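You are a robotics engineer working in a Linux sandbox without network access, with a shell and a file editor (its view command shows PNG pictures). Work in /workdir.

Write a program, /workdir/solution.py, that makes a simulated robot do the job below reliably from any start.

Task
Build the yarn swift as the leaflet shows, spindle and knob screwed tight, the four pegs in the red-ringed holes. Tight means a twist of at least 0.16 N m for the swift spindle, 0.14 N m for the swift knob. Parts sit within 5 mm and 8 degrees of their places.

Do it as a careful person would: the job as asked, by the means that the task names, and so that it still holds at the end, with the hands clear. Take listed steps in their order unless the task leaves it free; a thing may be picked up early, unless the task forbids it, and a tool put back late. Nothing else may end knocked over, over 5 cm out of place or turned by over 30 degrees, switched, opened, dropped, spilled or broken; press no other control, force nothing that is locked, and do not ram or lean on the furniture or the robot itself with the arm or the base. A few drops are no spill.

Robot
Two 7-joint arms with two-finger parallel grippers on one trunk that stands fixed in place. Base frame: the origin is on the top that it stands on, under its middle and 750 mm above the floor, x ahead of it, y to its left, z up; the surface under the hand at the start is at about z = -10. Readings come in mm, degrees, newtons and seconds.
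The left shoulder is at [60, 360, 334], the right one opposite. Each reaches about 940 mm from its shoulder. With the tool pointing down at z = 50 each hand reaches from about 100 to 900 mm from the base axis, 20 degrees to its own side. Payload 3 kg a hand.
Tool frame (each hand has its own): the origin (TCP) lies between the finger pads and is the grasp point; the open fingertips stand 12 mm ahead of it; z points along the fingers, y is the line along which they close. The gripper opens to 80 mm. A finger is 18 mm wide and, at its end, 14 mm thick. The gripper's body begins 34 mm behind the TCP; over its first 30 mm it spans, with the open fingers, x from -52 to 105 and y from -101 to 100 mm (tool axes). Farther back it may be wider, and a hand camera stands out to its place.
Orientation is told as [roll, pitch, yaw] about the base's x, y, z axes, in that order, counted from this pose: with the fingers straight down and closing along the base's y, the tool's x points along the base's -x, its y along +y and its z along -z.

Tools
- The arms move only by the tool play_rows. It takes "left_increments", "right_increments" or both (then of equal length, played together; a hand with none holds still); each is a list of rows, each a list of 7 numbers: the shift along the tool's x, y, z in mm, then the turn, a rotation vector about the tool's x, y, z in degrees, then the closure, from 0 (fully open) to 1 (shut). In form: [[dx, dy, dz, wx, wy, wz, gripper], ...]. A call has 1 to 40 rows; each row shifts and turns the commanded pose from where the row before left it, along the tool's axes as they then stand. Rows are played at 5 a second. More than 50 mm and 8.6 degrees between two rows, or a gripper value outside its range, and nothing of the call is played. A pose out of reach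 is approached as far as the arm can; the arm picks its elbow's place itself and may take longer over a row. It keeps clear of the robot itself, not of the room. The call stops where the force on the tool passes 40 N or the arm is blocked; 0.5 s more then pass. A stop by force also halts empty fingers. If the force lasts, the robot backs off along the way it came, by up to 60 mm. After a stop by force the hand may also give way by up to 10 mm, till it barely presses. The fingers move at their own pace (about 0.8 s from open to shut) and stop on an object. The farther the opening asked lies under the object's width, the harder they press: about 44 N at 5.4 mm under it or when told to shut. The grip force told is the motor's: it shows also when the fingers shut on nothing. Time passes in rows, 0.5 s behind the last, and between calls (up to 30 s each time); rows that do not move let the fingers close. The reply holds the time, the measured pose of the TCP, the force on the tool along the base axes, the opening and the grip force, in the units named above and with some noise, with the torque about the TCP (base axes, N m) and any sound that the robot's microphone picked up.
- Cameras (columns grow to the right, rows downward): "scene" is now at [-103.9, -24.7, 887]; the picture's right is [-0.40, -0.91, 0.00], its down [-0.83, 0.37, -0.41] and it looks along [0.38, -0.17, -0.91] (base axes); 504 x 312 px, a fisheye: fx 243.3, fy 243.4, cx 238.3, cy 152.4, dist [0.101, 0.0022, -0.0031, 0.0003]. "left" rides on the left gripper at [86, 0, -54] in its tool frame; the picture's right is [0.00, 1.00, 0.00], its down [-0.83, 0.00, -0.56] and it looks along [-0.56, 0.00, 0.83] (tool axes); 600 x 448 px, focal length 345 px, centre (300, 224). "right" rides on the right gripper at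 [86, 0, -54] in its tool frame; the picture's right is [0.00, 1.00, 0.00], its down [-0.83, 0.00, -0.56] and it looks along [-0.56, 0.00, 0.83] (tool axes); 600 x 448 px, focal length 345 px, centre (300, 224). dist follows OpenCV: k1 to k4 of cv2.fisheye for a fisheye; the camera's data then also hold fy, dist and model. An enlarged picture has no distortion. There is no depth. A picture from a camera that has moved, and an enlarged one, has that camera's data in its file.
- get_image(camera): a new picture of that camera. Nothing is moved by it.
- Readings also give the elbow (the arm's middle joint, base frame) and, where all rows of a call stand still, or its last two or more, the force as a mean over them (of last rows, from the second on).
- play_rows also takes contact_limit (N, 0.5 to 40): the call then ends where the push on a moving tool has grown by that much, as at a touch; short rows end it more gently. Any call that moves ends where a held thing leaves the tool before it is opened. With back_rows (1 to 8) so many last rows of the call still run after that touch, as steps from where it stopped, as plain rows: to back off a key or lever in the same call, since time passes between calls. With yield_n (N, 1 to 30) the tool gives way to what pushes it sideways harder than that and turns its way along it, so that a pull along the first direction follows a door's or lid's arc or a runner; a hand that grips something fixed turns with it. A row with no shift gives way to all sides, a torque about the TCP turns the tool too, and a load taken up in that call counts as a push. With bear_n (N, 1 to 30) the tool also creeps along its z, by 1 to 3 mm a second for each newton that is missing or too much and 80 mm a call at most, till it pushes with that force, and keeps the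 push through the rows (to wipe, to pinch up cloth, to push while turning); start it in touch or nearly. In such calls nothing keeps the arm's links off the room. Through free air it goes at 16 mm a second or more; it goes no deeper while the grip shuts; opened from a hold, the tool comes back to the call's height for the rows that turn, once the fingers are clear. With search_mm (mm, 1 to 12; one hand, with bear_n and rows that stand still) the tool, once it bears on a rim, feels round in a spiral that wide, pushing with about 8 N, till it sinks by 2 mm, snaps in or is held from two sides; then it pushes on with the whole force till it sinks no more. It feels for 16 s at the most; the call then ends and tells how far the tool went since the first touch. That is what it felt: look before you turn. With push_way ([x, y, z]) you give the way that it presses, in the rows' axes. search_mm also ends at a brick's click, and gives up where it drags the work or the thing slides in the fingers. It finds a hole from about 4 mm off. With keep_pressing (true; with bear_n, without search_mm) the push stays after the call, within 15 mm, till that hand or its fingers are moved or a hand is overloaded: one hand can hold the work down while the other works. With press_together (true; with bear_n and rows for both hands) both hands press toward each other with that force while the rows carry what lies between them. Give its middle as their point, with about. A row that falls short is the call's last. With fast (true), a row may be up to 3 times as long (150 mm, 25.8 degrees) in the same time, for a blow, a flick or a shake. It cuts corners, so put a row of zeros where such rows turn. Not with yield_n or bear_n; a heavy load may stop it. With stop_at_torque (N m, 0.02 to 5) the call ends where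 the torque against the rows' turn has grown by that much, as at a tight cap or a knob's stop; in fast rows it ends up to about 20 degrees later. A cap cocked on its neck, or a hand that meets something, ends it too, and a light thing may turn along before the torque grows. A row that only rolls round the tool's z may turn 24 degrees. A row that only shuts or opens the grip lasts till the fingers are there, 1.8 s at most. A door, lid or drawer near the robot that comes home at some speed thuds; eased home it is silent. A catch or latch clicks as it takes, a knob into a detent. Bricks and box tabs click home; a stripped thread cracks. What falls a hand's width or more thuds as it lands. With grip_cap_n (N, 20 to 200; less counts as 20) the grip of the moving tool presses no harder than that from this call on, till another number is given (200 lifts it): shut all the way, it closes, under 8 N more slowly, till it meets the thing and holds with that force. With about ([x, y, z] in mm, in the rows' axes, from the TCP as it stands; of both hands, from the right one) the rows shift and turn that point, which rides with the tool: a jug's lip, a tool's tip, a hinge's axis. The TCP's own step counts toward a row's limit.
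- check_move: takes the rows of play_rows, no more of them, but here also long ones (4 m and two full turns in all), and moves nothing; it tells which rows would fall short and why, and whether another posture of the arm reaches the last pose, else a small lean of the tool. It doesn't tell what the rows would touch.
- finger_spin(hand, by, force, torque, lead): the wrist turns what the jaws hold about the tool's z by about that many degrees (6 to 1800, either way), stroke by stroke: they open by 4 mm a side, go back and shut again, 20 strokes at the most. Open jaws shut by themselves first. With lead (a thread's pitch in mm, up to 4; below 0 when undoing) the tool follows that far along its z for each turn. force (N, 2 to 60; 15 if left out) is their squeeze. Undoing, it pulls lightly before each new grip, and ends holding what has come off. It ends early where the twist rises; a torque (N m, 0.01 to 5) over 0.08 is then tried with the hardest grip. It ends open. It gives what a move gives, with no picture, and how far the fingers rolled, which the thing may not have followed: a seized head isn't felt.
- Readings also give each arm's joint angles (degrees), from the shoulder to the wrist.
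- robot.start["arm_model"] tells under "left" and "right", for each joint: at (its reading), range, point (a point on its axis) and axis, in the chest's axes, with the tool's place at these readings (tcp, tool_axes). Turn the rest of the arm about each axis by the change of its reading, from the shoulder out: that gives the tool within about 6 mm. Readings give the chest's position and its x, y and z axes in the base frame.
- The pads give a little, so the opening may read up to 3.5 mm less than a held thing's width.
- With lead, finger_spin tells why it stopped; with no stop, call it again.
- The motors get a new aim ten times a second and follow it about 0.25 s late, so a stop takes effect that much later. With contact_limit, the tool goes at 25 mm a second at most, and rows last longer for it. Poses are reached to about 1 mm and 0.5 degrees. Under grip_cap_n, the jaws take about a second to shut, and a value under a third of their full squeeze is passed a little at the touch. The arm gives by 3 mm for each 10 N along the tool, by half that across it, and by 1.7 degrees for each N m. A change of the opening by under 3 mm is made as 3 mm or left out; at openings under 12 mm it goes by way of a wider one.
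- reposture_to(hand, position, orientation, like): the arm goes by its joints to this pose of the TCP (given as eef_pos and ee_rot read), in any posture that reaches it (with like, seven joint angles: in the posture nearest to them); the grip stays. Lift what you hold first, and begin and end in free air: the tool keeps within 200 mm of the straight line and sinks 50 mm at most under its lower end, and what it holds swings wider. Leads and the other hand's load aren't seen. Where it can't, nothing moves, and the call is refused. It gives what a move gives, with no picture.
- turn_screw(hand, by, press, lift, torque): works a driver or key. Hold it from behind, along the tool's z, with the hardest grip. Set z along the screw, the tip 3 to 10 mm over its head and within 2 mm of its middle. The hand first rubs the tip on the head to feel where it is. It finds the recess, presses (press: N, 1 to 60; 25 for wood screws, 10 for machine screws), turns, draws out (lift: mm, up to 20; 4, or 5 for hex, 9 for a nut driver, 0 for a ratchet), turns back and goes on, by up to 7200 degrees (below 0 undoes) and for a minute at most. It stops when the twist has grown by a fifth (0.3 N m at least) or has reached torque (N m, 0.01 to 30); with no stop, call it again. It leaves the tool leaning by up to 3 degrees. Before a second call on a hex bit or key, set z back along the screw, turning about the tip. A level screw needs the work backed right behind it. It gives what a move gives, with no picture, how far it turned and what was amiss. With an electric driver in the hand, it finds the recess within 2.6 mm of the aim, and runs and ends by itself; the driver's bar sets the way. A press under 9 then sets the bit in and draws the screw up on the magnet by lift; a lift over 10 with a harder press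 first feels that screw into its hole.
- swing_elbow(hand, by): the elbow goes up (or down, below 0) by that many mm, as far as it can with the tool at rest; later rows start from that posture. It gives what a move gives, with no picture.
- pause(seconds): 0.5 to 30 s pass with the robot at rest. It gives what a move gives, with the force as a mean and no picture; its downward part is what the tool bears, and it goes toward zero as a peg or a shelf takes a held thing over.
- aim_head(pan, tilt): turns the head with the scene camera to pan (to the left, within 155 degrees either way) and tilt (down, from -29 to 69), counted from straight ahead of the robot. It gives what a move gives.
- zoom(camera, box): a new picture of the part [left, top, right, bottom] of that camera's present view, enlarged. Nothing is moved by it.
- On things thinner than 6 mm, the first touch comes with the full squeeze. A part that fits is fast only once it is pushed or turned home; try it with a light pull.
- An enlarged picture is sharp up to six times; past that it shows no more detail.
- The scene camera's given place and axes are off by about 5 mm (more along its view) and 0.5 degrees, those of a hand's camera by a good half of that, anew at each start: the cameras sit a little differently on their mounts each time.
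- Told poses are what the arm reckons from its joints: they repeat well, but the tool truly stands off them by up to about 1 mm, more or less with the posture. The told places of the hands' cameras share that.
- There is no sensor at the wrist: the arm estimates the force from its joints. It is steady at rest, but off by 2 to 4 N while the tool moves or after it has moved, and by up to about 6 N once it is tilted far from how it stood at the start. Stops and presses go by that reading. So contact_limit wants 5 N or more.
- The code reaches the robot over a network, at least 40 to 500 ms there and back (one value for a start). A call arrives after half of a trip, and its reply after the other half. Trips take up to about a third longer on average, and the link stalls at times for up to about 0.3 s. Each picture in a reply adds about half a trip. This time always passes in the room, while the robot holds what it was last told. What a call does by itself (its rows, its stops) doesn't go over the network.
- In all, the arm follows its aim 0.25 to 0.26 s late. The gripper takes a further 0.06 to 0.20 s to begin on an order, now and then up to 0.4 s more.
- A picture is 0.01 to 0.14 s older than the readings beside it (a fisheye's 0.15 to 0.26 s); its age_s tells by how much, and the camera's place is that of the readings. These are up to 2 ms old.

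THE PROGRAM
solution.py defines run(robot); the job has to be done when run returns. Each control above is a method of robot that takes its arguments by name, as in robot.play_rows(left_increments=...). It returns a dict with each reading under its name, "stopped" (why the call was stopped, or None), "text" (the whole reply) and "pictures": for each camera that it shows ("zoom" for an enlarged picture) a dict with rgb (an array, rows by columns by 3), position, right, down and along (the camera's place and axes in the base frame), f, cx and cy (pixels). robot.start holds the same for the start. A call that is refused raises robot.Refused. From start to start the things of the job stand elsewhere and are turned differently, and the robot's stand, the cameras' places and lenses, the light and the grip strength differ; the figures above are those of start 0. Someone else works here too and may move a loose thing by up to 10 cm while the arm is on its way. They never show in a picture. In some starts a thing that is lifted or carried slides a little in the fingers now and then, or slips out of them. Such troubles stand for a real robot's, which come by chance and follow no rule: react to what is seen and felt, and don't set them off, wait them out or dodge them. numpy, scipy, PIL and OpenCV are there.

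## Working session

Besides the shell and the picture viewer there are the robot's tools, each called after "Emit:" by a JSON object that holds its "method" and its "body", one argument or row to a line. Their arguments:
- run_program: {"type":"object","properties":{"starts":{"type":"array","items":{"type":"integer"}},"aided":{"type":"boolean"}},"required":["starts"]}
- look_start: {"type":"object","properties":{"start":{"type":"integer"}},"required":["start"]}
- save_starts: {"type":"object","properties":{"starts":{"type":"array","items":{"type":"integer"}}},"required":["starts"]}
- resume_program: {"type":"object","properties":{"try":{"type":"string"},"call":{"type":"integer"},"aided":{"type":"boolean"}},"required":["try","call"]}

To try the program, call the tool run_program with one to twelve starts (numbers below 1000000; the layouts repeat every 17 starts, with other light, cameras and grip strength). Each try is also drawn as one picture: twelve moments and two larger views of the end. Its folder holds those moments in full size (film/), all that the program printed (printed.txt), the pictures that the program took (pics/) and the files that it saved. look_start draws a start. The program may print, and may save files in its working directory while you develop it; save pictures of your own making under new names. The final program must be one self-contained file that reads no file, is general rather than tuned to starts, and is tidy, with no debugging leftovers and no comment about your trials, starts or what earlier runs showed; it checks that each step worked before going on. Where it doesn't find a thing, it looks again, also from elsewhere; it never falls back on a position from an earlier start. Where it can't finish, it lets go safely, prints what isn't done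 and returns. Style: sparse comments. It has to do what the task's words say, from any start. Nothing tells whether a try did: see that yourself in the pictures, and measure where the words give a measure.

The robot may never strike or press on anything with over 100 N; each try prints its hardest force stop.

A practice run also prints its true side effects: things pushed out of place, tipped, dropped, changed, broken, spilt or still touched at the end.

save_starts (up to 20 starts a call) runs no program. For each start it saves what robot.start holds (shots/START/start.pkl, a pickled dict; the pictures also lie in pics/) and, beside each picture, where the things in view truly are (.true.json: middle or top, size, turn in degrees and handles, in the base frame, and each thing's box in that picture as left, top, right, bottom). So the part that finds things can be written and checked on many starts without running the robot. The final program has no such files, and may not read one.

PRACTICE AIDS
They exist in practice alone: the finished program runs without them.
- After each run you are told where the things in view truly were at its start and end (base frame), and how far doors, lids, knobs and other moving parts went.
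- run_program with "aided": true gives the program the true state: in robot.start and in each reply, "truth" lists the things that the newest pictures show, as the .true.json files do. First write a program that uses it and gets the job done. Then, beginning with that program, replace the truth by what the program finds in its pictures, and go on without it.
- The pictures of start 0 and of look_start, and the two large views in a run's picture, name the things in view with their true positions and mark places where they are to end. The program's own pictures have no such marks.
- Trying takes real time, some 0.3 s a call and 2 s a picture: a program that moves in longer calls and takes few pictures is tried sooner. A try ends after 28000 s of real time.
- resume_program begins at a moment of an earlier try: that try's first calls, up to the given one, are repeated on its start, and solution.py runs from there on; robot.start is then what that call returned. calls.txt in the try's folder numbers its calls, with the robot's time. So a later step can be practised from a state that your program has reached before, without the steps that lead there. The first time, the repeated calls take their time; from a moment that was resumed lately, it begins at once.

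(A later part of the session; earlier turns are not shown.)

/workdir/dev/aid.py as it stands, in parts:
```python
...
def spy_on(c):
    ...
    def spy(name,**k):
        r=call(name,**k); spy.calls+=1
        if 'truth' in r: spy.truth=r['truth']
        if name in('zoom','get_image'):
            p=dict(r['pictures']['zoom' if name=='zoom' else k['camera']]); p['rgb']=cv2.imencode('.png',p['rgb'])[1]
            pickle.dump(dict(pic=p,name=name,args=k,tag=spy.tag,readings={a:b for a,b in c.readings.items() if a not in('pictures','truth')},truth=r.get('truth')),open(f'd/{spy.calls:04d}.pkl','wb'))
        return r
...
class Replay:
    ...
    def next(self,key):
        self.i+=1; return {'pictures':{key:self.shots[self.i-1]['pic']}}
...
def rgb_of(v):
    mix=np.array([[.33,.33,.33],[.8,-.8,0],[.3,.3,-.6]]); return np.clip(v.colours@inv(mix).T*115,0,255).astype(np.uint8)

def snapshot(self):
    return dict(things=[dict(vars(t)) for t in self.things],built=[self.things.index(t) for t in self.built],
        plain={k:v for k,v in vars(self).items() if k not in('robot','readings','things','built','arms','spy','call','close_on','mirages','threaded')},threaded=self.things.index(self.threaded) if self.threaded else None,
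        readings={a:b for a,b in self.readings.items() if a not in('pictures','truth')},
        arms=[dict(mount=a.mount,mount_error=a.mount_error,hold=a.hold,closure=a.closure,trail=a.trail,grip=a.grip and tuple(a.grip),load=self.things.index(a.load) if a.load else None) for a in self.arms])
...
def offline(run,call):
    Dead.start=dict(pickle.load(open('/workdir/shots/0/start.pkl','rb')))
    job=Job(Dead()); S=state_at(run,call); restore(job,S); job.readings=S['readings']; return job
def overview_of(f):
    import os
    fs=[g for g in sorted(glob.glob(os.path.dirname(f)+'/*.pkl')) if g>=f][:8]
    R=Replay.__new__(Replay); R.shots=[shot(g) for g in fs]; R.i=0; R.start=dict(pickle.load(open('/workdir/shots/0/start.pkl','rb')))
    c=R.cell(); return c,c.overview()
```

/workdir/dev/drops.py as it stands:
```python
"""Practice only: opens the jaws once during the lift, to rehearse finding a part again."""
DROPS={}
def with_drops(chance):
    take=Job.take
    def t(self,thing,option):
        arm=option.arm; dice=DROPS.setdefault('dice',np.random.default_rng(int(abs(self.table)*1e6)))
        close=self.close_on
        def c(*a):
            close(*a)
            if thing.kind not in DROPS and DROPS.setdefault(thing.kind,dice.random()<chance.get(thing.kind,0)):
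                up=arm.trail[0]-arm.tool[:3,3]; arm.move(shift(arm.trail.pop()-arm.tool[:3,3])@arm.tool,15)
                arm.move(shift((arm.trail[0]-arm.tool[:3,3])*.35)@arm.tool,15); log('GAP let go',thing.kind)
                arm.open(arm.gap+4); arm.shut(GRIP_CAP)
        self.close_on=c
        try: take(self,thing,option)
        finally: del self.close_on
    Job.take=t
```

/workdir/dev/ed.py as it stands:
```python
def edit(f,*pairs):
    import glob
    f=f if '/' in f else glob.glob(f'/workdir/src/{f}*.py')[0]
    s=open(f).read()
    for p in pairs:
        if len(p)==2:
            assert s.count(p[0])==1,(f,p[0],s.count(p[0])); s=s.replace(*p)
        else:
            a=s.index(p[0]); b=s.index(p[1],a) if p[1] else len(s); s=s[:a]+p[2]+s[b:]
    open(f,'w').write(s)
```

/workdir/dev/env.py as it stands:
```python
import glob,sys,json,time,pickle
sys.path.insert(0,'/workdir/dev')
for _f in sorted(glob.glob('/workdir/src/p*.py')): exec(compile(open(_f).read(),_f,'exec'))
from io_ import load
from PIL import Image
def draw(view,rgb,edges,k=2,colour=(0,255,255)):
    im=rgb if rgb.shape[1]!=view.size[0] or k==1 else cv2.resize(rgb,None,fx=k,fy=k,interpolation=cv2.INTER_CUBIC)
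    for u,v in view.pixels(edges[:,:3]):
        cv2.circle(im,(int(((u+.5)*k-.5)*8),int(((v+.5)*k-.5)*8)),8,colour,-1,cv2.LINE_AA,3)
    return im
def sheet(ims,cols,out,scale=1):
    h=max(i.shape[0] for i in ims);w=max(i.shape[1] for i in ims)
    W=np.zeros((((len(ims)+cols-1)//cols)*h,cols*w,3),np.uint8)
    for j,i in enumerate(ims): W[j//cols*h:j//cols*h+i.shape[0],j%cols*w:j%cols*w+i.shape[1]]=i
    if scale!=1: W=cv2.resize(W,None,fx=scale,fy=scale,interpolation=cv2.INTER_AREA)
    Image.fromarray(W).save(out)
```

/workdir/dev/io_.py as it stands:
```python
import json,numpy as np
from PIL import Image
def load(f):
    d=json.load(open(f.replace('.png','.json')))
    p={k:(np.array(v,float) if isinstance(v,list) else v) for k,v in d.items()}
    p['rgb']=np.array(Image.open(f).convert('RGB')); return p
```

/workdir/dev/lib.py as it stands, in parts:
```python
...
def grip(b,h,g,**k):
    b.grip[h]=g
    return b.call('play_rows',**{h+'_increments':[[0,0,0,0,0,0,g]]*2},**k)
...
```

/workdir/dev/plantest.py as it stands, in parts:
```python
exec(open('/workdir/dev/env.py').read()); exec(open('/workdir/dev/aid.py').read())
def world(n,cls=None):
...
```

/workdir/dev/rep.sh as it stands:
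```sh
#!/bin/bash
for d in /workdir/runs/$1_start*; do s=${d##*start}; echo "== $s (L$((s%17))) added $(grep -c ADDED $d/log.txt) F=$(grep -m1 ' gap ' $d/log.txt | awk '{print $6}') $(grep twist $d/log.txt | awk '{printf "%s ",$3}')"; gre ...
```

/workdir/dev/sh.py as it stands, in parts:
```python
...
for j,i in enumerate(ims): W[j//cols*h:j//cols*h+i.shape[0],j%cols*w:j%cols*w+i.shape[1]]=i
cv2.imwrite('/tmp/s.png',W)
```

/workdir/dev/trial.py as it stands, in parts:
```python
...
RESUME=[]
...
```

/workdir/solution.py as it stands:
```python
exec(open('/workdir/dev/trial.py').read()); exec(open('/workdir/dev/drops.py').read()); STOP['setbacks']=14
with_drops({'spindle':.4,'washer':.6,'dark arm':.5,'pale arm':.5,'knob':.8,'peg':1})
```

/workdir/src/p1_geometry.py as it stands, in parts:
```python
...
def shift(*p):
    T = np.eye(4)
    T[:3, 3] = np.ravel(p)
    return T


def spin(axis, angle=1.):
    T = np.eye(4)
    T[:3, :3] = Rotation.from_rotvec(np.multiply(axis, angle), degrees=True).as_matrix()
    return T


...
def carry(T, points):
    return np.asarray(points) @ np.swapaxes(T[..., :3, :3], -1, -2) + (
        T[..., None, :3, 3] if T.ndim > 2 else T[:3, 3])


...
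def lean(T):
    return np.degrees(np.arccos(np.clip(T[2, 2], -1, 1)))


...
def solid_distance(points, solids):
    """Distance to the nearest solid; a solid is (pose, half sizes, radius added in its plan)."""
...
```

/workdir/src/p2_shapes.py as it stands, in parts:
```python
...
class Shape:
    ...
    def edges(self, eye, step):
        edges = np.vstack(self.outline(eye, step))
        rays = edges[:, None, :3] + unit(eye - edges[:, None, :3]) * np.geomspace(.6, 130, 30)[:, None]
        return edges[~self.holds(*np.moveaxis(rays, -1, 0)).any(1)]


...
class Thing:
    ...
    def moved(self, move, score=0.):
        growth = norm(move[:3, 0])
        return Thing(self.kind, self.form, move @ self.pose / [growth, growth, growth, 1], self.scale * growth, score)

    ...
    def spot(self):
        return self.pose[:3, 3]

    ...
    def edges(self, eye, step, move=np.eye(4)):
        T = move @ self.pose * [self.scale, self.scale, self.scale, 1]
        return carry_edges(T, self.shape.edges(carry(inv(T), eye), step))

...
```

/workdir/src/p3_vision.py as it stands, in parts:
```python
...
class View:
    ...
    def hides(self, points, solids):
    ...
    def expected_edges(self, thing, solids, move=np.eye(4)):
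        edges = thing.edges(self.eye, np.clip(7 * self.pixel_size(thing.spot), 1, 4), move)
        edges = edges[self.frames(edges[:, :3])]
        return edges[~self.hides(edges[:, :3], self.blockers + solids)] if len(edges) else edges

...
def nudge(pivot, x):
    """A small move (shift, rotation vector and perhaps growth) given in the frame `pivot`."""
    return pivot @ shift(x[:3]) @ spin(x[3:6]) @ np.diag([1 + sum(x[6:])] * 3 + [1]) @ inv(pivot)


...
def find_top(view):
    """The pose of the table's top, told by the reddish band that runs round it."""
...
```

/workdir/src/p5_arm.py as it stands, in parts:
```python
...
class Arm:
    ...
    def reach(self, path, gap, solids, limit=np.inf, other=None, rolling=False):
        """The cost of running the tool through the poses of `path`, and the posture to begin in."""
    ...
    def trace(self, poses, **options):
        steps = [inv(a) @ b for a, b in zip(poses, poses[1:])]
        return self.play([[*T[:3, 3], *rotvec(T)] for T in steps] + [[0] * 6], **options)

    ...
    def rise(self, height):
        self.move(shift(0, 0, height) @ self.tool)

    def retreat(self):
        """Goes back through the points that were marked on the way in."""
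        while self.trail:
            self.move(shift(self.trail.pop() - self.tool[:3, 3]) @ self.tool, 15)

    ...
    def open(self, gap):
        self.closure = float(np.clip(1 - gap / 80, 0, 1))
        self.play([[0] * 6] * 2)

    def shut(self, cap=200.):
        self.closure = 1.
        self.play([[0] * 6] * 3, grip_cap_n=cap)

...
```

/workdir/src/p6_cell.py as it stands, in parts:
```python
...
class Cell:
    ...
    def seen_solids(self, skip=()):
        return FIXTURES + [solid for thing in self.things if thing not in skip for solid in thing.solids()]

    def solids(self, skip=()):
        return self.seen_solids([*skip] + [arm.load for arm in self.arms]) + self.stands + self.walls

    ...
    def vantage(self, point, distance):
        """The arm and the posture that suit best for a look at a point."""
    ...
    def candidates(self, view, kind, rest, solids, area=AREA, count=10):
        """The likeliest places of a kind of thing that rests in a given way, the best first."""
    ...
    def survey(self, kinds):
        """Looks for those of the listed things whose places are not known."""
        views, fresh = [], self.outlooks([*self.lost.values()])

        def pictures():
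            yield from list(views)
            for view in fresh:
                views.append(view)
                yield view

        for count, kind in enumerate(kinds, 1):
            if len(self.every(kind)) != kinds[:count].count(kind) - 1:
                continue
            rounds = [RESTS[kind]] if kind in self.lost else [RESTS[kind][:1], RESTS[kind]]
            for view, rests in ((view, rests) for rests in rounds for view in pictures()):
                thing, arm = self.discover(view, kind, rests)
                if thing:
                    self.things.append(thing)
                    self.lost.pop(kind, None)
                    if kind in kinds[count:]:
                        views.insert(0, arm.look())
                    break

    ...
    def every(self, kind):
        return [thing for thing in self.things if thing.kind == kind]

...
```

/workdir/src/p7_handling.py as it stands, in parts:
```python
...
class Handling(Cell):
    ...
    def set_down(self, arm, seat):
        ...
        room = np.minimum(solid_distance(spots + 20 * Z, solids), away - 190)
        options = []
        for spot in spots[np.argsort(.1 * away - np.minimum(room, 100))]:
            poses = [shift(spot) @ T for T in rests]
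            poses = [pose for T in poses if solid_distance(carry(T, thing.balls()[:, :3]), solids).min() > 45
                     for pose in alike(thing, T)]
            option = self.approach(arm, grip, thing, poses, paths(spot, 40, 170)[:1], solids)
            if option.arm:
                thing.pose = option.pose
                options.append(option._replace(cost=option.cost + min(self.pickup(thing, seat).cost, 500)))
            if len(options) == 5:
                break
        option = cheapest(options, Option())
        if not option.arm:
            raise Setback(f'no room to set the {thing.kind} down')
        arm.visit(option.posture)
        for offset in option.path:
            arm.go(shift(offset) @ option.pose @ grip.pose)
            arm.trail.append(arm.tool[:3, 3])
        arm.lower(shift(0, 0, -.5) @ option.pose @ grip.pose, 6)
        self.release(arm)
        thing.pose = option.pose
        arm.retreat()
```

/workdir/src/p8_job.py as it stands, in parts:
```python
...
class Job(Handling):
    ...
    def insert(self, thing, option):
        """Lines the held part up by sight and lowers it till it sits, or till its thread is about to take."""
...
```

```bash
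cd /workdir; sed -i 's/\\|GAP\\|/\\|GAP let\\|/; s/\\|sound\\|heard//' dev/rep.sh; dev/rep.sh 040 22
```

```text
== 136 (L0) added 3 F=34.3 0.23 
 148 SETBACK the spindle was not found
 193 SETBACK the spindle was not found
 230 SETBACK the spindle was not found
 280 GAP let go spindle
 283 SETBACK the spindle slipped out
 483 GAP let go dark arm
 486 SETBACK the dark arm slipped out
 570 GAP let go pale arm
 573 SETBACK the pale arm slipped out
 607 set_down right
 631 set_down right
 654 set_down right
 679 set_down right
 702 set_down right
 709 SETBACK the pale arm cannot be brought to its place
 725 set_down right
 748 set_down right
 771 set_down right
 794 set_down right
 817 set_down right
 824 SETBACK the pale arm cannot be brought to its place
 840 set_down right
== 146 (L10) added 1 F=21.1 0.21 
 249 GAP let go washer
 252 SETBACK the washer slipped out
 270 SETBACK the washer cannot be reached
 270 SETBACK the washer cannot be reached
 270 SETBACK the washer cannot be reached
 270 SETBACK the washer cannot be reached
 270 SETBACK the washer cannot be reached
 270 SETBACK the washer cannot be reached
 270 SETBACK the washer cannot be reached
 270 SETBACK the washer cannot be reached
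 270 SETBACK the washer cannot be reached
 270 SETBACK the washer cannot be reached
 270 SETBACK the washer cannot be reached
 270 SETBACK the washer cannot be reached
== 147 (L11) added 1 F=36.0 0.33 
 125 GAP let go spindle
 128 SETBACK the spindle slipped out
 152 set_down left
 309 GAP let go washer
 312 SETBACK the washer slipped out
 331 SETBACK the washer cannot be reached
 331 SETBACK the washer cannot be reached
 331 SETBACK the washer cannot be reached
 331 SETBACK the washer cannot be reached
 331 SETBACK the washer cannot be reached
 331 SETBACK the washer cannot be reached
 331 SETBACK the washer cannot be reached
 331 SETBACK the washer cannot be reached
 331 SETBACK the washer cannot be reached
 331 SETBACK the washer cannot be reached
 331 SETBACK the washer cannot be reached
 331 SETBACK the washer cannot be reached
== 149 (L13) added 8 F=39.8 0.31 0.39 
 124 GAP let go spindle
 127 SETBACK the spindle slipped out
 367 GAP let go pale arm
 370 SETBACK the pale arm slipped out
 522 GAP let go peg
 525 SETBACK the peg slipped out
 872 SETBACK the peg cannot be reached
 872 SETBACK the peg cannot be reached
 872 SETBACK the peg cannot be reached
 872 SETBACK the peg cannot be reached
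 872 SETBACK the peg cannot be reached
 872 SETBACK the peg cannot be reached
 872 SETBACK the peg cannot be reached
 872 SETBACK the peg cannot be reached
 872 SETBACK the peg cannot be reached
 872 SETBACK the peg cannot be reached
 872 SETBACK the peg cannot be reached
 872 SETBACK the peg cannot be reached
== 150 (L14) added 1 F=31.8 0.02 0.43 
 164 GAP let go spindle
 167 SETBACK the spindle slipped out
 343 GAP let go washer
 346 SETBACK the washer slipped out
 364 SETBACK the washer cannot be reached
 364 SETBACK the washer cannot be reached
 364 SETBACK the washer cannot be reached
 364 SETBACK the washer cannot be reached
 364 SETBACK the washer cannot be reached
 364 SETBACK the washer cannot be reached
 364 SETBACK the washer cannot be reached
 364 SETBACK the washer cannot be reached
 364 SETBACK the washer cannot be reached
 364 SETBACK the washer cannot be reached
 364 SETBACK the washer cannot be reached
 364 SETBACK the washer cannot be reached
== 152 (L16) added 1 F=35.3 0.37 
 261 GAP let go washer
 264 SETBACK the washer slipped out
 283 SETBACK the washer cannot be reached
 283 SETBACK the washer cannot be reached
 283 SETBACK the washer cannot be reached
 283 SETBACK the washer cannot be reached
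 283 SETBACK the washer cannot be reached
 283 SETBACK the washer cannot be reached
 283 SETBACK the washer cannot be reached
 283 SETBACK the washer cannot be reached
 283 SETBACK the washer cannot be reached
 283 SETBACK the washer cannot be reached
 283 SETBACK the washer cannot be reached
 283 SETBACK the washer cannot be reached
```

```bash
cd /workdir; sed -n 1,200p runs/040_start136/log.txt | awk '$1<=300' | cut -c1-130 | grep -v "True.*peg in block" | head -60; awk '$1>=570 && $1<=660' runs/040_start136/log.txt | cut -c1-150; awk '$1>=249 && $1<=270' runs/040_start146/log.txt | head -8| cut -c1-150;  awk '$1>=522 && $1<=760' runs/040_start149/log.txt | grep -v "watch\|inspect" | head -30| cut -c1-150
```

```text
  36  cal left [281.   -0.5  -9.5] 1.062 0.81
  58  cal right [281.3  -0.  -10. ] 1.059 0.82
  58 orient -9.7 1.061 [281.3  -0.   -9.7] [array([ 0.8,  2.6, -2.9, -2.2,  1.7,  1.9]), array([ 1.1, -0.5, -2.9,  1.1,  0.2,  0.9
  82  track r spindle False 0.44>0.44 [227.1 365.4   9.3] [0. 0. 0.]
  95  track r spindle False 0.39>0.39 [145.6 344.    9.4] [0. 0. 0.]
 109  track l washer on block True 0.57>0.76 [466.  -20.4   5.5] [-2.5 -1.   0.4]
 117  track r dark arm True 0.68>0.83 [333.  204.    1.8] [ 0.9 -0.1 -0.3]
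 121  track r pale arm True 0.78>0.89 [383.5 384.8   1.9] [ 2.8 -1.3 -0.2]
 126  track r knob True 0.59>0.70 [ 447.8 -294.8    9.2] [-3.4  0.5 -0.2]
 133  track l peg in block True 0.70>0.67 [ 278.3 -252.6   65.7] [-1.1  0.6  0.1]
 138  track l peg in block True 0.52>0.68 [ 244.3 -408.2   65.7] [0.1 0.3 0.1]
 142  track l peg in block True 0.54>0.68 [ 266.6 -304.2   65.7] [0.1 0.1 0.1]
 148  track l peg in block True 0.38>0.62 [ 255.4 -356.4   65.7] [ 21.2 -14.5   0.1]
 148 SETBACK the spindle was not found
 181  track r spindle False 0.36>0.36 [145.5 343.6   9.4] [0. 0. 0.]
 193 SETBACK the spindle was not found
 230 SETBACK the spindle was not found
 265  track l spindle True 0.37>0.78 [  38.7 -210.9    9.5] [ 61.4 -63.1   0.1]
 265 take spindle left cost 147 tilt 0 [  0.   0. 170.] [ 84.  13.   7. 126.  -2.  41. -24.]
 269  track l spindle True 0.78>0.76 [  38.8 -210.5    9.5] [0.1 0.4 0. ]
 271  track l spindle True 0.76>0.77 [  38.7 -210.8    9.8] [-0.1 -0.4  0.3]
 278  gap 37.4 of 38.2 34.3 [-0.6  1.4  1.1]
 280 GAP let go spindle
 281    heard: thud
 282   GAP left spindle 41.4 0.0 play_rows [  48.1 -191.5   95.2]
 283 SETBACK the spindle slipped out
 292  track l spindle True 0.61>0.77 [  76.1 -182.1    9.4] [ 0.  -0.4  0.1]
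 292 take spindle left cost 138 tilt 0 [  0.   0. 170.] [ 86.   9.   1. 132.  -0.  39. -31.]
 296  track l spindle True 0.77>0.73 [  75.7 -181.9    9.5] [-0.4  0.2  0.1]
 298  track l spindle True 0.73>0.75 [  75.9 -182.     9.9] [ 0.2 -0.   0.4]
 570 GAP let go pale arm
 572   GAP left pale arm 35.6 0.0 play_rows [420.4 386.   83.8]
 573 SETBACK the pale arm slipped out
 583  track l pale arm True 0.60>0.83 [385.1 348.4   6.2] [-0.5 -0.  -0. ]
 583 take pale arm right cost 132 tilt 0 [  0.   0. 170.] [  69.   47.   -1.   70.    1.   62. -119.]
 593  track r pale arm True 0.83>0.85 [385.9 348.3   5.9] [ 0.7 -0.2 -0.3]
 595  track r pale arm True 0.85>0.70 [385.5 348.3   5.5] [-0.4 -0.  -0.4]
 602  gap 23.4 of 23.3 35.7 [-2.  -1.3  1. ]
 607  inspect pale arm 0.67 [-0.9 -0.3 -0.4 -0.5  0.8 -0.1]
 607 hand_over right
 607 set_down right
 612  short 2.0
 615 take pale arm right cost 131 tilt 0 [  0.   0. 170.] [36. 33.  1. 95. -1. 52. 83.]
 619  track r pale arm True 0.67>0.86 [569.2  88.1   6. ] [ 0.9 -0.1 -0.1]
 621  track r pale arm True 0.86>0.84 [568.9  87.7   5.8] [-0.3 -0.4 -0.3]
 628  gap 23.4 of 23.3 35.9 [-1.4 -1.4  1.1]
 631  inspect pale arm 0.71 [ 0.6 -0.   0.9 -0.4  0.6 -0.1]
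 631 hand_over right
 631 set_down right
 635  short 0.3
 638 take pale arm right cost 131 tilt 0 [  0.   0. 170.] [36. 33.  1. 95. -1. 52. 83.]
 642  track r pale arm True 0.71>0.85 [568.9  88.7   6. ] [ 0.7  0.4 -0.2]
 644  track r pale arm True 0.85>0.83 [569.   88.3   5.7] [ 0.1 -0.4 -0.3]
 651  gap 23.4 of 23.3 35.8 [ 0.  -0.7  0.3]
 654  inspect pale arm 0.73 [ 0.4 -0.   0.8 -0.5  0.4 -0.1]
 654 hand_over right
 654 set_down right
 658  short -0.2
 249 GAP let go washer
 251   GAP right washer 60.1 0.0 play_rows [484.3  -2.5 102.4]
 252 SETBACK the washer slipped out
 270  track r washer on block True 0.58>0.71 [484.1  -2.9   6. ] [-2.3  0.6  0.1]
 270 SETBACK the washer cannot be reached
 270 SETBACK the washer cannot be reached
 270 SETBACK the washer cannot be reached
 270 SETBACK the washer cannot be reached
 522 GAP let go peg
 523    heard: thud
 524   GAP right peg 16.2 0.0 play_rows [ 338.7 -193.   169.9]
 525 SETBACK the peg slipped out
 544  track l peg in block False 0.45>0.45 [797.2  -3.6  59.4] [0. 0. 0.]
 550  track l peg in block False 0.39>0.39 [697.9  -0.8  59.4] [0. 0. 0.]
 567  track r peg False 0.43>0.43 [277.  358.3   1.8] [0. 0. 0.]
 572  track r peg False 0.40>0.40 [251.2 384.8   1.8] [0. 0. 0.]
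 588  track l peg False 0.44>0.44 [ -22.5 -207.9    1.8] [0. 0. 0.]
 600  track l peg False 0.40>0.40 [690.2 774.    1.8] [0. 0. 0.]
 606  track l peg False 0.37>0.37 [354.8 789.8   1.8] [0. 0. 0.]
 616  track l peg False 0.44>0.44 [193.8  57.6   1.8] [0. 0. 0.]
 626  track r peg False 0.47>0.47 [164.  420.3   1.8] [0. 0. 0.]
 626 take peg left cost 23 tilt 15 [  0.   0. 170.] [69. 50.  4. 52.  0. 93. 12.]
 636  track l peg in block True 0.66>0.72 [ 288.7 -323.8   59.3] [-0.3  0.2  0. ]
 638  track l peg in block True 0.72>0.72 [ 288.7 -323.7   59.6] [0.1 0.1 0.3]
 645  gap 12.0 of 12.1 40.0 [-0.5  0.3 -1.1]
 648 insert peg left cost 13 [  0.   0. 100.] [ 24. -40.  -2. 156.   1.  80.   7.]
 661  short 0.2
 662   stopped play_rows row 11 (left): force on tool changed
 665  measure peg 0.84 2.0 true ('1.1', 2)
 665 ADDED peg t=1307
 685  track l peg False 0.38>0.38 [539.5  -0.7   1.8] [0. 0. 0.]
 692  track l peg False 0.40>0.40 [764.2  -1.1   1.8] [0. 0. 0.]
 704  track r peg False 0.42>0.42 [ 469.5 -588.6    1.8] [0. 0. 0.]
 714  track r peg in block False 0.39>0.39 [138.7 358.1  59.4] [0. 0. 0.]
 719  track r peg False 0.37>0.37 [163.3 381.5   1.8] [0. 0. 0.]
 729  track r peg False 0.45>0.45 [ -1.6 125.3   1.8] [0. 0. 0.]
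 747  track l peg False 0.39>0.39 [ 252.3 -103.4    1.8] [0. 0. 0.]
 747 take peg left cost 4 tilt 0 [  0.   0. 170.] [ 69.  28.  -1.  91.   0.  61. -81.]
```

```bash
cd /workdir; grep -m3 "spindle" runs/036_start119/log.txt; ls runs/040_start136/d | head -40 | tr '\n' ' '; ls runs/040_start149/d | awk -F. '$1>=525 && $1<=560' | tr '\n' ' '; cat > /tmp/t.py <<'E'
exec(open('/workdir/dev/env.py').read()); exec(open('/workdir/dev/aid.py').read())
np.set_printoptions(precision=0,suppress=True,linewidth=200)
fs=[f for f in sorted(glob.glob('/workdir/runs/040_start136/d/*.pkl'))[:40] if pickle.load(open(f,'rb'))['name']=='get_image']
print(fs)
n=int(fs[1][-8:-4]); j=offline('040_start136',n+7)
c,v=overview_of(fs[1]); v.pose=j.head_error@v.pose
rf=Cell.refine; R=[]
def refine(s,*a):
    r=rf(s,*a); R.append((r.score,r)); return r
Cell.refine=refine
j.candidates(v,'spindle',RESTS['spindle'][0],j.seen_solids()); R.sort(key=lambda r:-r[0])
for s,g in R[:10]: print('%.2f %.2f'%(s,g.score),g.middle)
t=offline('040_start136',266).every('spindle')[0]
g=rf(j,v,t,j.seen_solids(),6); print(g.score,g.middle); e=g.edges(v.eye,6)[:,:3]; print((~v.hides(e,v.blockers+j.seen_solids())).mean())
im=draw(v,rgb_of(v).copy(),v.expected_edges(g,j.seen_solids()),1,(0,200,255))
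Image.fromarray(im[450:1050,600:1500]).save('/tmp/s.png')
E
python /tmp/t.py
```

```text
 101  track r spindle False 0.38>0.38 [  70.1 -675.2    9.3] [0. 0. 0.]
 108  track r spindle False 0.36>0.36 [ 88.  204.5   9.3] [0. 0. 0.]
 123  track l spindle False 0.41>0.41 [ 81.2 698.2   9.3] [0. 0. 0.]
0010.pkl 0011.pkl 0012.pkl 0013.pkl 0014.pkl 0015.pkl 0016.pkl 0017.pkl 0022.pkl 0025.pkl 0028.pkl 0032.pkl 0035.pkl 0036.pkl 0044.pkl 0047.pkl 0050.pkl 0054.pkl 0057.pkl 0058.pkl 0063.pkl 0064.pkl 0065.pkl 0066.pkl 0067.pkl 0068.pkl 0069.pkl 0070.pkl 0074.pkl 0077.pkl 0081.pkl 0082.pkl 0086.pkl 0089.pkl 0094.pkl 0095.pkl 0102.pkl 0105.pkl 0109.pkl 0117.pkl 0532.pkl 0533.pkl 0534.pkl 0535.pkl 0536.pkl 0537.pkl 0538.pkl 0539.pkl 0543.pkl 0544.pkl 0548.pkl 0549.pkl 0550.pkl 0554.pkl 0557.pkl ['/workdir/runs/040_start136/d/0010.pkl', '/workdir/runs/040_start136/d/0063.pkl']
0.34 0.34 [-21. 662.   9.]
0.32 0.32 [240. 372.   9.]
0.32 0.32 [550. 395.   9.]
0.30 0.30 [508. 390.   9.]
0.30 0.30 [-19. 692.   9.]
0.28 0.28 [485. 391.   9.]
0.27 0.27 [506. 390.   9.]
0.27 0.27 [457. 387.   9.]
0.24 0.24 [-19. 617.   9.]
0.22 0.22 [-20. 703.   9.]
0.6167291642528517 [  39. -212.   10.]
1.0
```

View /tmp/s.png

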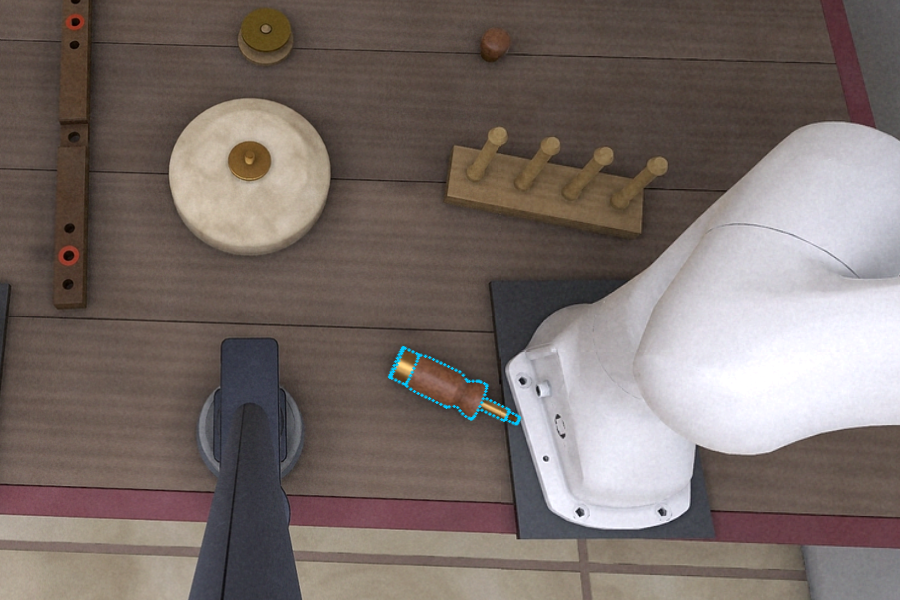

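```bash
cd /workdir; python - <<'E'
import sys; sys.path.insert(0,'dev')
from ed import edit
edit('p3',("""            wanted = np.float32(np.stack([nu * nu - nv * nv, 2 * nu * nv], 1)).ravel()
            score = cv2.remap(field, u, v, cv2.INTER_LINEAR).reshape(len(members), -1) @ wanted / len(edges)
""","""            wanted = np.float32(np.stack([nu * nu - nv * nv, 2 * nu * nv], 1))
            wanted -= ZM[0] * wanted.mean(0)
            score = cv2.remap(field, u, v, cv2.INTER_LINEAR).reshape(len(members), -1) @ wanted.ravel() / norm(wanted, axis=1).sum()
"""),("class View:","ZM=[0]\nclass View:"))
E
cat > dev/bench.py <<'E'
exec(open('/workdir/dev/env.py').read()); exec(open('/workdir/dev/aid.py').read())
import re
np.set_printoptions(precision=0,suppress=True,linewidth=200)
runs=[d.split('/')[-1] for k in sys.argv[1].split(',') for d in sorted(glob.glob(f'/workdir/runs/{k}_start*'))]
S=search; M=[]
def search(*a,**k):
    M[:]=[a[1],S(*a,**k)]; return []
for run in runs:
    fs=[f for f in sorted(glob.glob(f'/workdir/runs/{run}/d/*.pkl'))[:60] if pickle.load(open(f,'rb'))['name']=='get_image']
    log=open(f'/workdir/runs/{run}/log.txt').read(); o=int(re.search(r'(\d+) orient',log)[1]); tk=int(re.search(r'(\d+) take',log)[1])
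    f=[f for f in fs if int(f[-8:-4])>o][0]; j=offline(run,int(f[-8:-4])+7); T=offline(run,tk).things
    c,v=overview_of(f)
    if j.top is None: j.top=find_top(v)
    v.pose=j.head_error@v.pose; out=[]
    for kind in ('spindle','peg','knob'):
        for ZM[0] in map(float,sys.argv[2:]):
            j.candidates(v,kind,RESTS[kind][0],j.seen_solids(),count=40)
            P=np.array([M[0].moved(m).middle for m in M[1]])
            out.append(','.join(str(next((i for i,p in enumerate(P) if norm(p-t.middle)<14),'-')) for t in T if t.kind==kind))
        out.append('|')
    print(run,*out,flush=True)
E
(python dev/bench.py 036,038 0 .7 1 > /tmp/b1.txt &  python dev/bench.py 039,040 0 .7 1 > /tmp/b2.txt; wait); cat /tmp/b1.txt /tmp/b2.txt
```

```text
036_start119 32 5 2 | 0,3,2,1 0,3,2,1 0,4,3,2 | 0 0 0 |
036_start120 34 2 1 | 0,1,5,10 0,1,2,3 0,1,2,4 | 0 0 0 |
039_start131 17 3 0 | 1,3,2,0 0,3,2,1 0,3,2,1 | 0 0 0 |
039_start132 0 0 0 | 2,3,1,0 2,3,1,0 1,3,2,0 | 0 0 0 |
039_start133 3 2 1 | 0,2,8,3 0,3,6,5 0,4,7,6 | 0 0 0 |
039_start134 15 2 1 | 0,3,1,2 0,3,1,2 0,4,2,1 | 0 0 0 |
039_start135 0 0 0 | 0,1,3,2 0,1,3,2 0,1,3,2 | 0 0 0 |
039_start142 0 1 2 | 0,-,-,- 0,-,-,- 1,-,-,- | 3 3 3 |
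040_start136 10 0 0 | 0,2,1,3 0,1,2,3 0,1,3,4 | 0 0 0 |
040_start146 4 1 0 | 0,1,2,3 1,0,3,2 0,1,3,2 | 0 0 0 |
040_start147 0 0 0 | 0,4,1,5 0,2,1,3 1,2,0,4 | 0 0 0 |
040_start149 1 0 0 | 3,11,17,6 0,3,2,1 0,3,2,1 | 0 0 0 |
040_start150 7 3 3 | 0,1,24,7 1,0,6,4 1,0,8,5 | 0 0 0 |
040_start152 0 0 0 | 0,2,23,7 0,1,5,2 0,1,6,4 | 0 0 0 |Traceback (most recent call last):
  File "/workdir/dev/bench.py", line 10, in <module>
    log=open(f'/workdir/runs/{run}/log.txt').read(); o=int(re.search(r'(\d+) orient',log)[1]); tk=int(re.search(r'(\d+) take',log)[1])
                                                                                                      ~~~~~~~~~~~~~~~~~~~~~~~~~~~~^^^
TypeError: 'NoneType' object is not subscriptable
```

```bash
cd /workdir; python - <<'E'
import sys; sys.path.insert(0,'dev')
from ed import edit
edit('p3',("            wanted -= ZM[0] * wanted.mean(0)\n","            wanted -= .85 * wanted.mean(0)  # so that mere parallel lines count for little\n"),("ZM=[0]\n",""))
E
sed -n 525,540p runs/040_start149/calls.txt | cut -c1-110; cat > /tmp/t.py <<'E'
exec(open('/workdir/dev/env.py').read()); exec(open('/workdir/dev/aid.py').read())
np.set_printoptions(precision=0,suppress=True,linewidth=200)
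j=offline('040_start149',528); print(j.lost)
p=np.append(j.lost['peg'][:2],j.table+50); print(j.vantage(p,420)); print([round(float(solid_distance(p,[s]))) for s in j.solids()])
c,v=overview_of('/workdir/runs/040_start149/d/0532.pkl'); v.pose=j.head_error@v.pose
rf=Cell.refine; R=[]
def refine(s,*a):
    r=rf(s,*a); R.append((r.score,r)); return r
Cell.refine=refine
j.candidates(v,'peg',RESTS['peg'][0],j.seen_solids()); R.sort(key=lambda r:-r[0])
for s,g in R[:4]: print('%.2f %.2f'%(s,g.score),g.middle)
t=min(offline('040_start149',500).every('peg'),key=lambda t:norm(t.middle-p))
g=rf(j,v,t,j.seen_solids(),6); print(g.score,g.middle); e=g.edges(v.eye,6)[:,:3]; print((~v.hides(e,v.blockers+j.seen_solids())).mean())
im=draw(v,rgb_of(v).copy(),v.expected_edges(g,j.seen_solids()),1,(0,200,255))
Image.fromarray(im[400:750,850:1400]).save('/tmp/s.png')
E
python /tmp/t.py
```

```text
525 1027.8 s play_rows
526 1029.6 s play_rows
527 1031.5 s play_rows
528 1033.7 s reposture_to
529 1035.8 s reposture_to
530 1037.0 s play_rows
531 1038.4 s aim_head
532 1038.9 s get_image
533 1039.5 s zoom
534 1040.2 s zoom
535 1040.9 s zoom
536 1041.6 s zoom
537 1042.2 s zoom
538 1042.9 s zoom
539 1043.6 s zoom
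540 1051.6 s reposture_to
{'peg': array([ 339., -192.,  222.])}
(None, None)
[334, 306, 876, 354, 206, 261, 253, 496, 555, 544, 127, 280, 283, 297, 341, 357, 346, 289, 368, 368, 89, 88, 100, 66, 45, 41, 64, 33, 134, 135, 142, 110, 345, 356, 249, 181, 194, 201, 39, 491, 690]
0.67 0.00 [ 288. -327.   59.]
0.64 0.00 [ 304. -283.   59.]
0.60 0.00 [ 322. -239.   59.]
0.60 0.60 [ 337. -194.   59.]
0.600279800617773 [ 337. -194.   59.]
1.0
```

View /tmp/s.png

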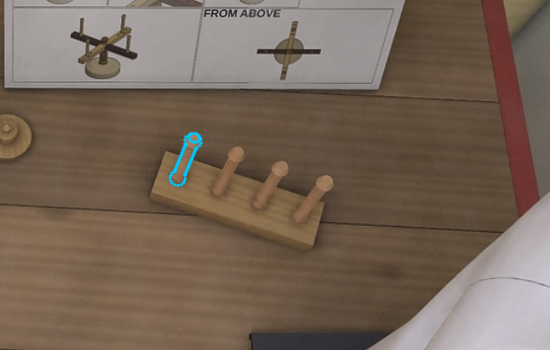

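```bash
cd /workdir; cat > /tmp/t.py <<'E'
exec(open('/workdir/dev/env.py').read()); exec(open('/workdir/dev/aid.py').read())
np.set_printoptions(precision=0,suppress=True,linewidth=200)
j=offline('040_start149',528); print(j.lost)
solids=j.solids()
for point,distance in ((np.append(j.lost['peg'][:2],j.table+50),420),(np.array([337.,-194,59]),300)):
  around = [solid for solid in solids if solid_distance(point, [solid]) > 0]
  for slant in (25,12,40):
    out=[]
    for turn in range(0,360,45):
        camera = shift(point) @ spin(Z, turn) @ DOWN @ spin(Y, -slant) @ shift(0, 0, -distance) @ spin(Z, 90)
        out.append('%.0f:'%solid_distance(np.linspace(point, camera[:3, 3], 40)[4:], around).min()+'/'.join('%.0f'%a.reach([camera@inv(a.mount)],80,solids)[0] for a in j.arms))
    print(slant,*out)
print([(s[0][:3,3],s[1],s[2]) for s in j.stands])
E
python /tmp/t.py
```

```text
{'peg': array([ 339., -192.,  222.])}
25 -10:3/1 -10:12/1 -10:13/1 -10:2/1 -10:2/1 -10:2/5 -10:10/13 -10:12/2
12 -6:4/2 -6:5/1 -6:17/3 -6:3/3 -6:4/2 -6:3/5 -6:3/7 -6:2/3
40 -1:3/inf -2:inf/inf -2:inf/1 -1:inf/1 -1:2/2 -0:2/4 -0:2/22 -0:2/7
25 -8:3/2 -8:8/2 -8:13/2 -8:2/2 -8:2/1 -8:3/5 -8:2/11 -8:2/2
12 -7:3/2 -7:4/1 -7:16/3 -7:3/4 -7:5/23 -7:4/31 -7:3/10 -7:2/3
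40 -6:3/inf -6:18/inf -6:11/19 -6:1/1 -7:2/1 -7:2/4 -7:4/21 -6:4/5
[(array([400.,   4.,  -3.]), array([0., 0., 4.]), np.float64(29.8320585187568)), (array([400.,   4.,   4.]), array([ 0.,  0., 11.]), np.float64(13.051525601956099)), (array([400.,   4.,  19.]), array([0., 0., 4.]), np.float64(5.5935109722669)), (array([ 338., -193.,   92.]), array([ 0.,  0., 10.]), np.float64(35.4255694910237))]
```

```bash
cd /workdir; python - <<'E'
import sys; sys.path.insert(0,'dev')
from ed import edit
edit('p6',("""                    self.things.append(thing)
                    self.lost.pop(kind, None)
""","""                    self.things.append(thing)
                    self.stands = [stand for stand in self.stands if norm(stand[0][:2, 3] - thing.spot[:2]) > 8]
                    self.lost.pop(kind, None)
"""))
edit('p7',("""        thing.pose = option.pose
        arm.retreat()
""","""        thing.pose = option.pose
        if thing.is_bar and lean(thing.pose) > 45:
            self.tip_over(arm, thing)
        arm.retreat()

    def tip_over(self, arm, bar):
        \"\"\"Rolls the bar between the open jaws a quarter turn toward its underside, by a push at its upper edge.\"\"\"
        tool, width = arm.tool, arm.grip.width
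        way = tool[:3, 1] * (-1 if dot(tool[:3, 1], bar.pose[:3, 2]) > 0 else 1)
        edge = np.append((tool[:3, 3] + way * width / 2)[:2], self.table)
        rolls = [nudge(shift(edge), [0, 0, 0, *(angle * np.cross(Z, way))]) for angle in range(0, 91, 5)]
        touch = edge - width * way + (52 * self.scale - width - 6) * Z
        arc = [shift(carry(T, touch) - 14 * way + 12 * Z - tool[:3, 3]) @ tool for T in rolls[:-5]]
        arm.rise(35)
        arm.shut()
        for offset in (20 * Z - 6 * way, -6 * way, 0 * Z):
            arm.go(shift(offset) @ arc[0])
        arm.trace(arc, contact_limit=10)
        bar.pose = rolls[-1] @ bar.pose
"""))
s=open('dev/drops.py').read()
s=s.replace("close=self.close_on","close=self.leave_stand").replace("self.close_on=c","self.leave_stand=c").replace("del self.close_on","del self.leave_stand").replace("if thing.kind not in DROPS","if arm.load and thing.kind not in DROPS")
s=s.replace("*.35)@arm.tool,15)","*.35+dice.normal(0,ASIDE,3)*[1,1,0])@arm.tool,15)").replace("DROPS={}","DROPS={}; ASIDE=6")
open('dev/drops.py','w').write(s)
E
sed -i "s/'close_on','mirages'/'leave_stand','mirages'/" dev/aid.py
cat > /tmp/t.py <<'E'
exec(open('/workdir/dev/env.py').read()); exec(open('/workdir/dev/aid.py').read())
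import re
np.set_printoptions(precision=0,suppress=True,linewidth=200)
runs=[d.split('/')[-1] for k in sys.argv[1].split(',') for d in sorted(glob.glob(f'/workdir/runs/{k}_start*'))]
for run in runs:
    fs=[f for f in sorted(glob.glob(f'/workdir/runs/{run}/d/*.pkl'))[:60] if pickle.load(open(f,'rb'))['name']=='get_image']
    log=open(f'/workdir/runs/{run}/log.txt').read(); o=int(re.search(r'(\d+) orient',log)[1]); tk=int(re.search(r'(\d+) take',log)[1])
    f=[f for f in fs if int(f[-8:-4])>o][0]; j=offline(run,int(f[-8:-4])+7); T=offline(run,tk).things
    c,v=overview_of(f); v.pose=j.head_error@v.pose; out=[]
    for kind in ('dark arm','washer','spindle'):
        G=j.candidates(v,kind,RESTS[kind][0],j.seen_solids())
        out+=['%.2f%s'%(g.score,'*'*any(norm(g.middle-t.middle)<14 for t in T)) for g in G[:4]]+['|']
    c.top=j.top
    for kind in ('leaflet','foot'):
        G=c.candidates(v,kind,RESTS[kind][0],c.seen_solids())
        out+=['%.2f%s'%(g.score,'*'*any(norm(g.middle-t.middle)<34 for t in T)) for g in G[:3]]+['|']
    print(run,*out,flush=True)
E
(python /tmp/t.py 038 > /tmp/b1.txt &  python /tmp/t.py 039 > /tmp/b2.txt; wait); cat /tmp/b1.txt /tmp/b2.txt
```

```text
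038_start121 0.78* 0.78* 0.62* 0.61* | 0.68* | 0.62* | 0.85* 0.80* 0.50 | 0.82* 0.82* 0.82* |
038_start126 0.82* 0.81* 0.71* 0.70* | 0.60* | 0.53* | 0.84* 0.84* 0.84* | 0.78* 0.77* 0.77* |
038_start127 0.79* 0.79* 0.70* 0.69* | 0.59* | 0.66* | 0.90* 0.90* 0.49* | 0.89* 0.89* 0.89* |
038_start128 0.70* 0.70* 0.59* 0.58* | 0.58* 0.39* | 0.60* | 0.81* 0.81* 0.52 | 0.83* 0.83* 0.83* |
038_start129 0.72* 0.72* 0.59* | 0.57* | 0.60* | 0.89* 0.89* 0.61* | 0.73* 0.73* 0.73* |
038_start130 0.75* 0.75* 0.56* | 0.57* | 0.55* 0.41 0.36 | 0.79* 0.61* 0.61* | 0.77* 0.77* 0.77* |
039_start131 0.80* 0.80* 0.74* 0.74* | 0.56* | 0.61* | 0.77* 0.77* 0.44 | 0.84* 0.84* 0.84* |
039_start132 0.82* 0.82* 0.65* 0.65* | 0.60* 0.47* | 0.67* | 0.95* 0.95* 0.43 | 0.81* 0.80* 0.80* |
039_start133 0.75* 0.75* 0.66* 0.66* | 0.58* | 0.53* | 0.79* 0.79* 0.47 | 0.83* 0.83* 0.82* |
039_start134 0.80* 0.80* 0.52* | 0.58* | 0.53* 0.37 | 0.84* 0.84* 0.71* | 0.80* 0.80* 0.80* |
039_start135 0.72* 0.72* 0.68* 0.68* | 0.63* | 0.60* | 0.79* 0.79* 0.79* | 0.84* 0.84* 0.84* |
039_start142 0.71* 0.70* 0.66* 0.65* | 0.57* | 0.60* | 0.81* 0.81* 0.47* | 0.69* 0.69* 0.69* |
```

```bash
cd /workdir; cat > solution.py <<'E'
exec(open('/workdir/dev/trial.py').read()); exec(open('/workdir/dev/drops.py').read()); STOP['setbacks']=6
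RESUME[:]=['040_start136',605]
with_drops({'knob':1,'peg':1}); ASIDE=15
E
```

```text
(no output)
```

Emit:
{"method": "resume_program", "body": {
  "try": "040_start136",
  "call": 605,
  "aided": true
}}

```text
start 136: the program ran to its end; ended at 1652 s after 299 calls; force stops 0; side effects: none; picture: runs/041_start136/film.png
truly, at the start (base frame, mm): limestone swift foot middle [281.0, -1.0, 27.0], turned 4.0 degrees; brass washer middle [466.0, -21.0, 18.0], turned -75.0 degrees; dark swift arm middle [333.0, 203.0, 2.0], turned 3.0 degrees; pale swift arm middle [382.0, 384.0, 2.0], turned 4.0 degrees; skein peg middle [278.0, -253.0, 57.0], turned -102.0 degrees; skein peg middle [267.0, -305.0, 57.0], turned -102.0 degrees; skein peg middle [255.0, -356.0, 57.0], turned -102.0 degrees; swift spindle middle [38.0, -211.0, 9.0], turned 63.0 degrees; swift knob middle [448.0, -295.0, 9.0], turned 8.0 degrees; peg block middle [261.0, -331.0, 1.0], turned -102.0 degrees; washer block middle [466.0, -21.0, 7.0], turned -75.0 degrees; leaflet middle [663.0, -336.0, 127.0], turned -100.0 degrees
truly, at the end (base frame, mm): limestone swift foot middle [281.0, -1.0, 27.0], turned 4.0 degrees; brass washer middle [282.0, -1.0, 142.0], turned 45.0 degrees; dark swift arm middle [281.0, 0.0, 156.0], turned -135.0 degrees; pale swift arm middle [564.0, 82.0, 6.0], turned 133.0 degrees; skein peg middle [278.0, -253.0, 57.0], turned -102.0 degrees; skein peg middle [267.0, -305.0, 57.0], turned -102.0 degrees; skein peg middle [255.0, -356.0, 57.0], turned -102.0 degrees; skein peg middle [244.0, -408.0, 57.0], turned -102.0 degrees; swift spindle middle [281.0, -1.0, 116.0], turned 156.0 degrees; swift knob middle [448.0, -295.0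, 9.0], turned 8.0 degrees; washer block middle [466.0, -21.0, 7.0], turned -75.0 degrees; leaflet middle [663.0, -336.0, 127.0], turned -100.0 degrees
```

```bash
cd /workdir; grep -v "watch\|stopped" runs/041_start136/log.txt | cut -c1-130 | head -90
```

```text
 609   GAP right pale arm None 23.4 play_rows [337.8 343.7 175.7]
 613  inspect pale arm 0.59 [-0.5 -0.2 -0.8 -0.1 -0.8  0.2]
 613 hand_over right
 613 set_down right
 618  short 0.4
 627 take pale arm left cost 3 tilt 0 [  0.   0. 170.] [ 32.  21.  -0. 114.  -0.  45. -13.]
 637  track l pale arm True 0.59>0.74 [562.7  82.9   6.1] [14.  14.3  4.1]
 637 SETBACK the pale arm has moved
 638 take pale arm right cost 131 tilt 0 [  0.   0. 170.] [38. 31. -1. 98.  1. 51. 83.]
 646  track r pale arm True 0.74>0.88 [563.1  83.1   6. ] [ 0.3  0.2 -0.2]
 648  track r pale arm True 0.88>0.85 [562.9  82.4   5.8] [-0.2 -0.6 -0.2]
 655  gap 23.4 of 23.3 35.1 [-0.9 -1.3  0.4]
 658  inspect pale arm 0.70 [-0.3  0.  -0.2 -0.5  0.7 -0.2]
 658 hand_over right
 658 set_down right
 662  short -0.0
 671 take pale arm left cost 3 tilt 0 [  0.   0. 170.] [ 31.  21.   1. 115.  -0.  44. -13.]
 681  track l pale arm True 0.70>0.76 [562.3  81.4   6.2] [13.9 13.   3.8]
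 681 SETBACK the pale arm has moved
 682 take pale arm right cost 131 tilt 0 [  0.   0. 170.] [38. 31. -1. 98.  1. 51. 83.]
 690  track r pale arm True 0.76>0.88 [562.2  81.8   6. ] [-0.1  0.4 -0.2]
 692  track r pale arm True 0.88>0.82 [562.1  81.2   5.8] [-0.1 -0.7 -0.3]
 699  gap 23.4 of 23.3 35.3 [-1.2 -0.4  0.5]
 704  inspect pale arm 0.70 [-0.3 -0.3  0.8 -0.7  1.4 -0.2]
 704 hand_over right
 704 set_down right
 708  short 1.9
 717 take pale arm left cost 5 tilt 0 [  0.   0. 170.] [ 28.  18.   0. 119.   0.  42. -17.]
 727  track l pale arm True 0.70>0.71 [562.  124.6   6.2] [12.6 15.   5.3]
 727 SETBACK the pale arm has moved
 728 take pale arm right cost 131 tilt 0 [  0.   0. 170.] [40. 36.  0. 90. -0. 54. 87.]
 736  track r pale arm True 0.71>0.86 [562.6 124.9   6.1] [ 0.6  0.3 -0.1]
 738  track r pale arm True 0.86>0.85 [562.3 124.3   5.7] [-0.3 -0.5 -0.3]
 745  gap 23.4 of 23.3 36.2 [-0.9 -1.   1. ]
 748  inspect pale arm 0.73 [ 0.5 -0.1  0.2 -0.5  0.6 -0.1]
 748 hand_over right
 748 set_down right
 752  short 0.0
 761 take pale arm left cost 3 tilt 0 [  0.   0. 170.] [ 31.  21.   1. 115.  -0.  44. -13.]
 771  track l pale arm True 0.73>0.71 [562.6  83.    6.2] [14.2 14.4  3.9]
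 771 SETBACK the pale arm has moved
 772 take pale arm right cost 131 tilt 0 [  0.   0. 170.] [38. 31. -1. 98.  1. 51. 83.]
 780  track r pale arm True 0.71>0.87 [562.9  83.    6. ] [ 0.3  0.1 -0.2]
 782  track r pale arm True 0.87>0.84 [562.7  82.6   5.7] [-0.3 -0.4 -0.3]
 789  gap 23.4 of 23.3 36.1 [-0.9 -0.9 -0.5]
 792  inspect pale arm 0.72 [ 0.8  0.   0.4 -0.4  0.6 -0.1]
 792 hand_over right
 792 set_down right
 796  short 0.6
 805 take pale arm left cost 3 tilt 0 [  0.   0. 170.] [ 31.  21.   1. 115.  -0.  44. -13.]
 815  track l pale arm True 0.72>0.72 [563.4  82.7   6.2] [14.5 13.8  4.4]
 815 SETBACK the pale arm has moved
 816 take pale arm right cost 131 tilt 0 [  0.   0. 170.] [38. 31. -1. 98.  1. 51. 83.]
 824  track r pale arm True 0.72>0.89 [563.4  82.6   6. ] [ 0.1 -0.  -0.2]
 826  track r pale arm True 0.89>0.86 [563.1  82.2   5.7] [-0.3 -0.5 -0.3]
 833  gap 23.4 of 23.3 35.2 [ 0.  -1.9  0. ]
 836  inspect pale arm 0.72 [-0.1  0.   0.3 -0.5  0.4 -0.1]
 836 hand_over right
 836 set_down right
 840  short 2.5
 849 take pale arm left cost 3 tilt 0 [  0.   0. 170.] [ 30.  21.   1. 115.  -1.  44. -13.]
 859  track l pale arm True 0.72>0.72 [563.5  82.8   6.2] [14.7 13.8  4.4]
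 859 SETBACK the pale arm has moved
 860 take pale arm right cost 131 tilt 0 [  0.   0. 170.] [36. 31.  1. 98. -1. 51. 85.]
 868  track r pale arm True 0.72>0.87 [563.3  82.9   6. ] [-0.1  0.1 -0.2]
 870  track r pale arm True 0.87>0.77 [563.2  82.1   5.7] [-0.2 -0.8 -0.3]
 877  gap 23.4 of 23.3 36.1 [ 0.  -0.9 -1.7]
 880  inspect pale arm 0.70 [-0.2  0.1 -0.4 -0.5  0.8 -0.1]
 880 hand_over right
 880 set_down right
 884  short -0.3
 893 take pale arm left cost 3 tilt 0 [  0.   0. 170.] [ 31.  21.   1. 115.  -0.  44. -13.]
 903  track l pale arm True 0.70>0.72 [563.6  82.4   6.2] [15.4 14.   3.6]
 903 SETBACK the pale arm has moved
```

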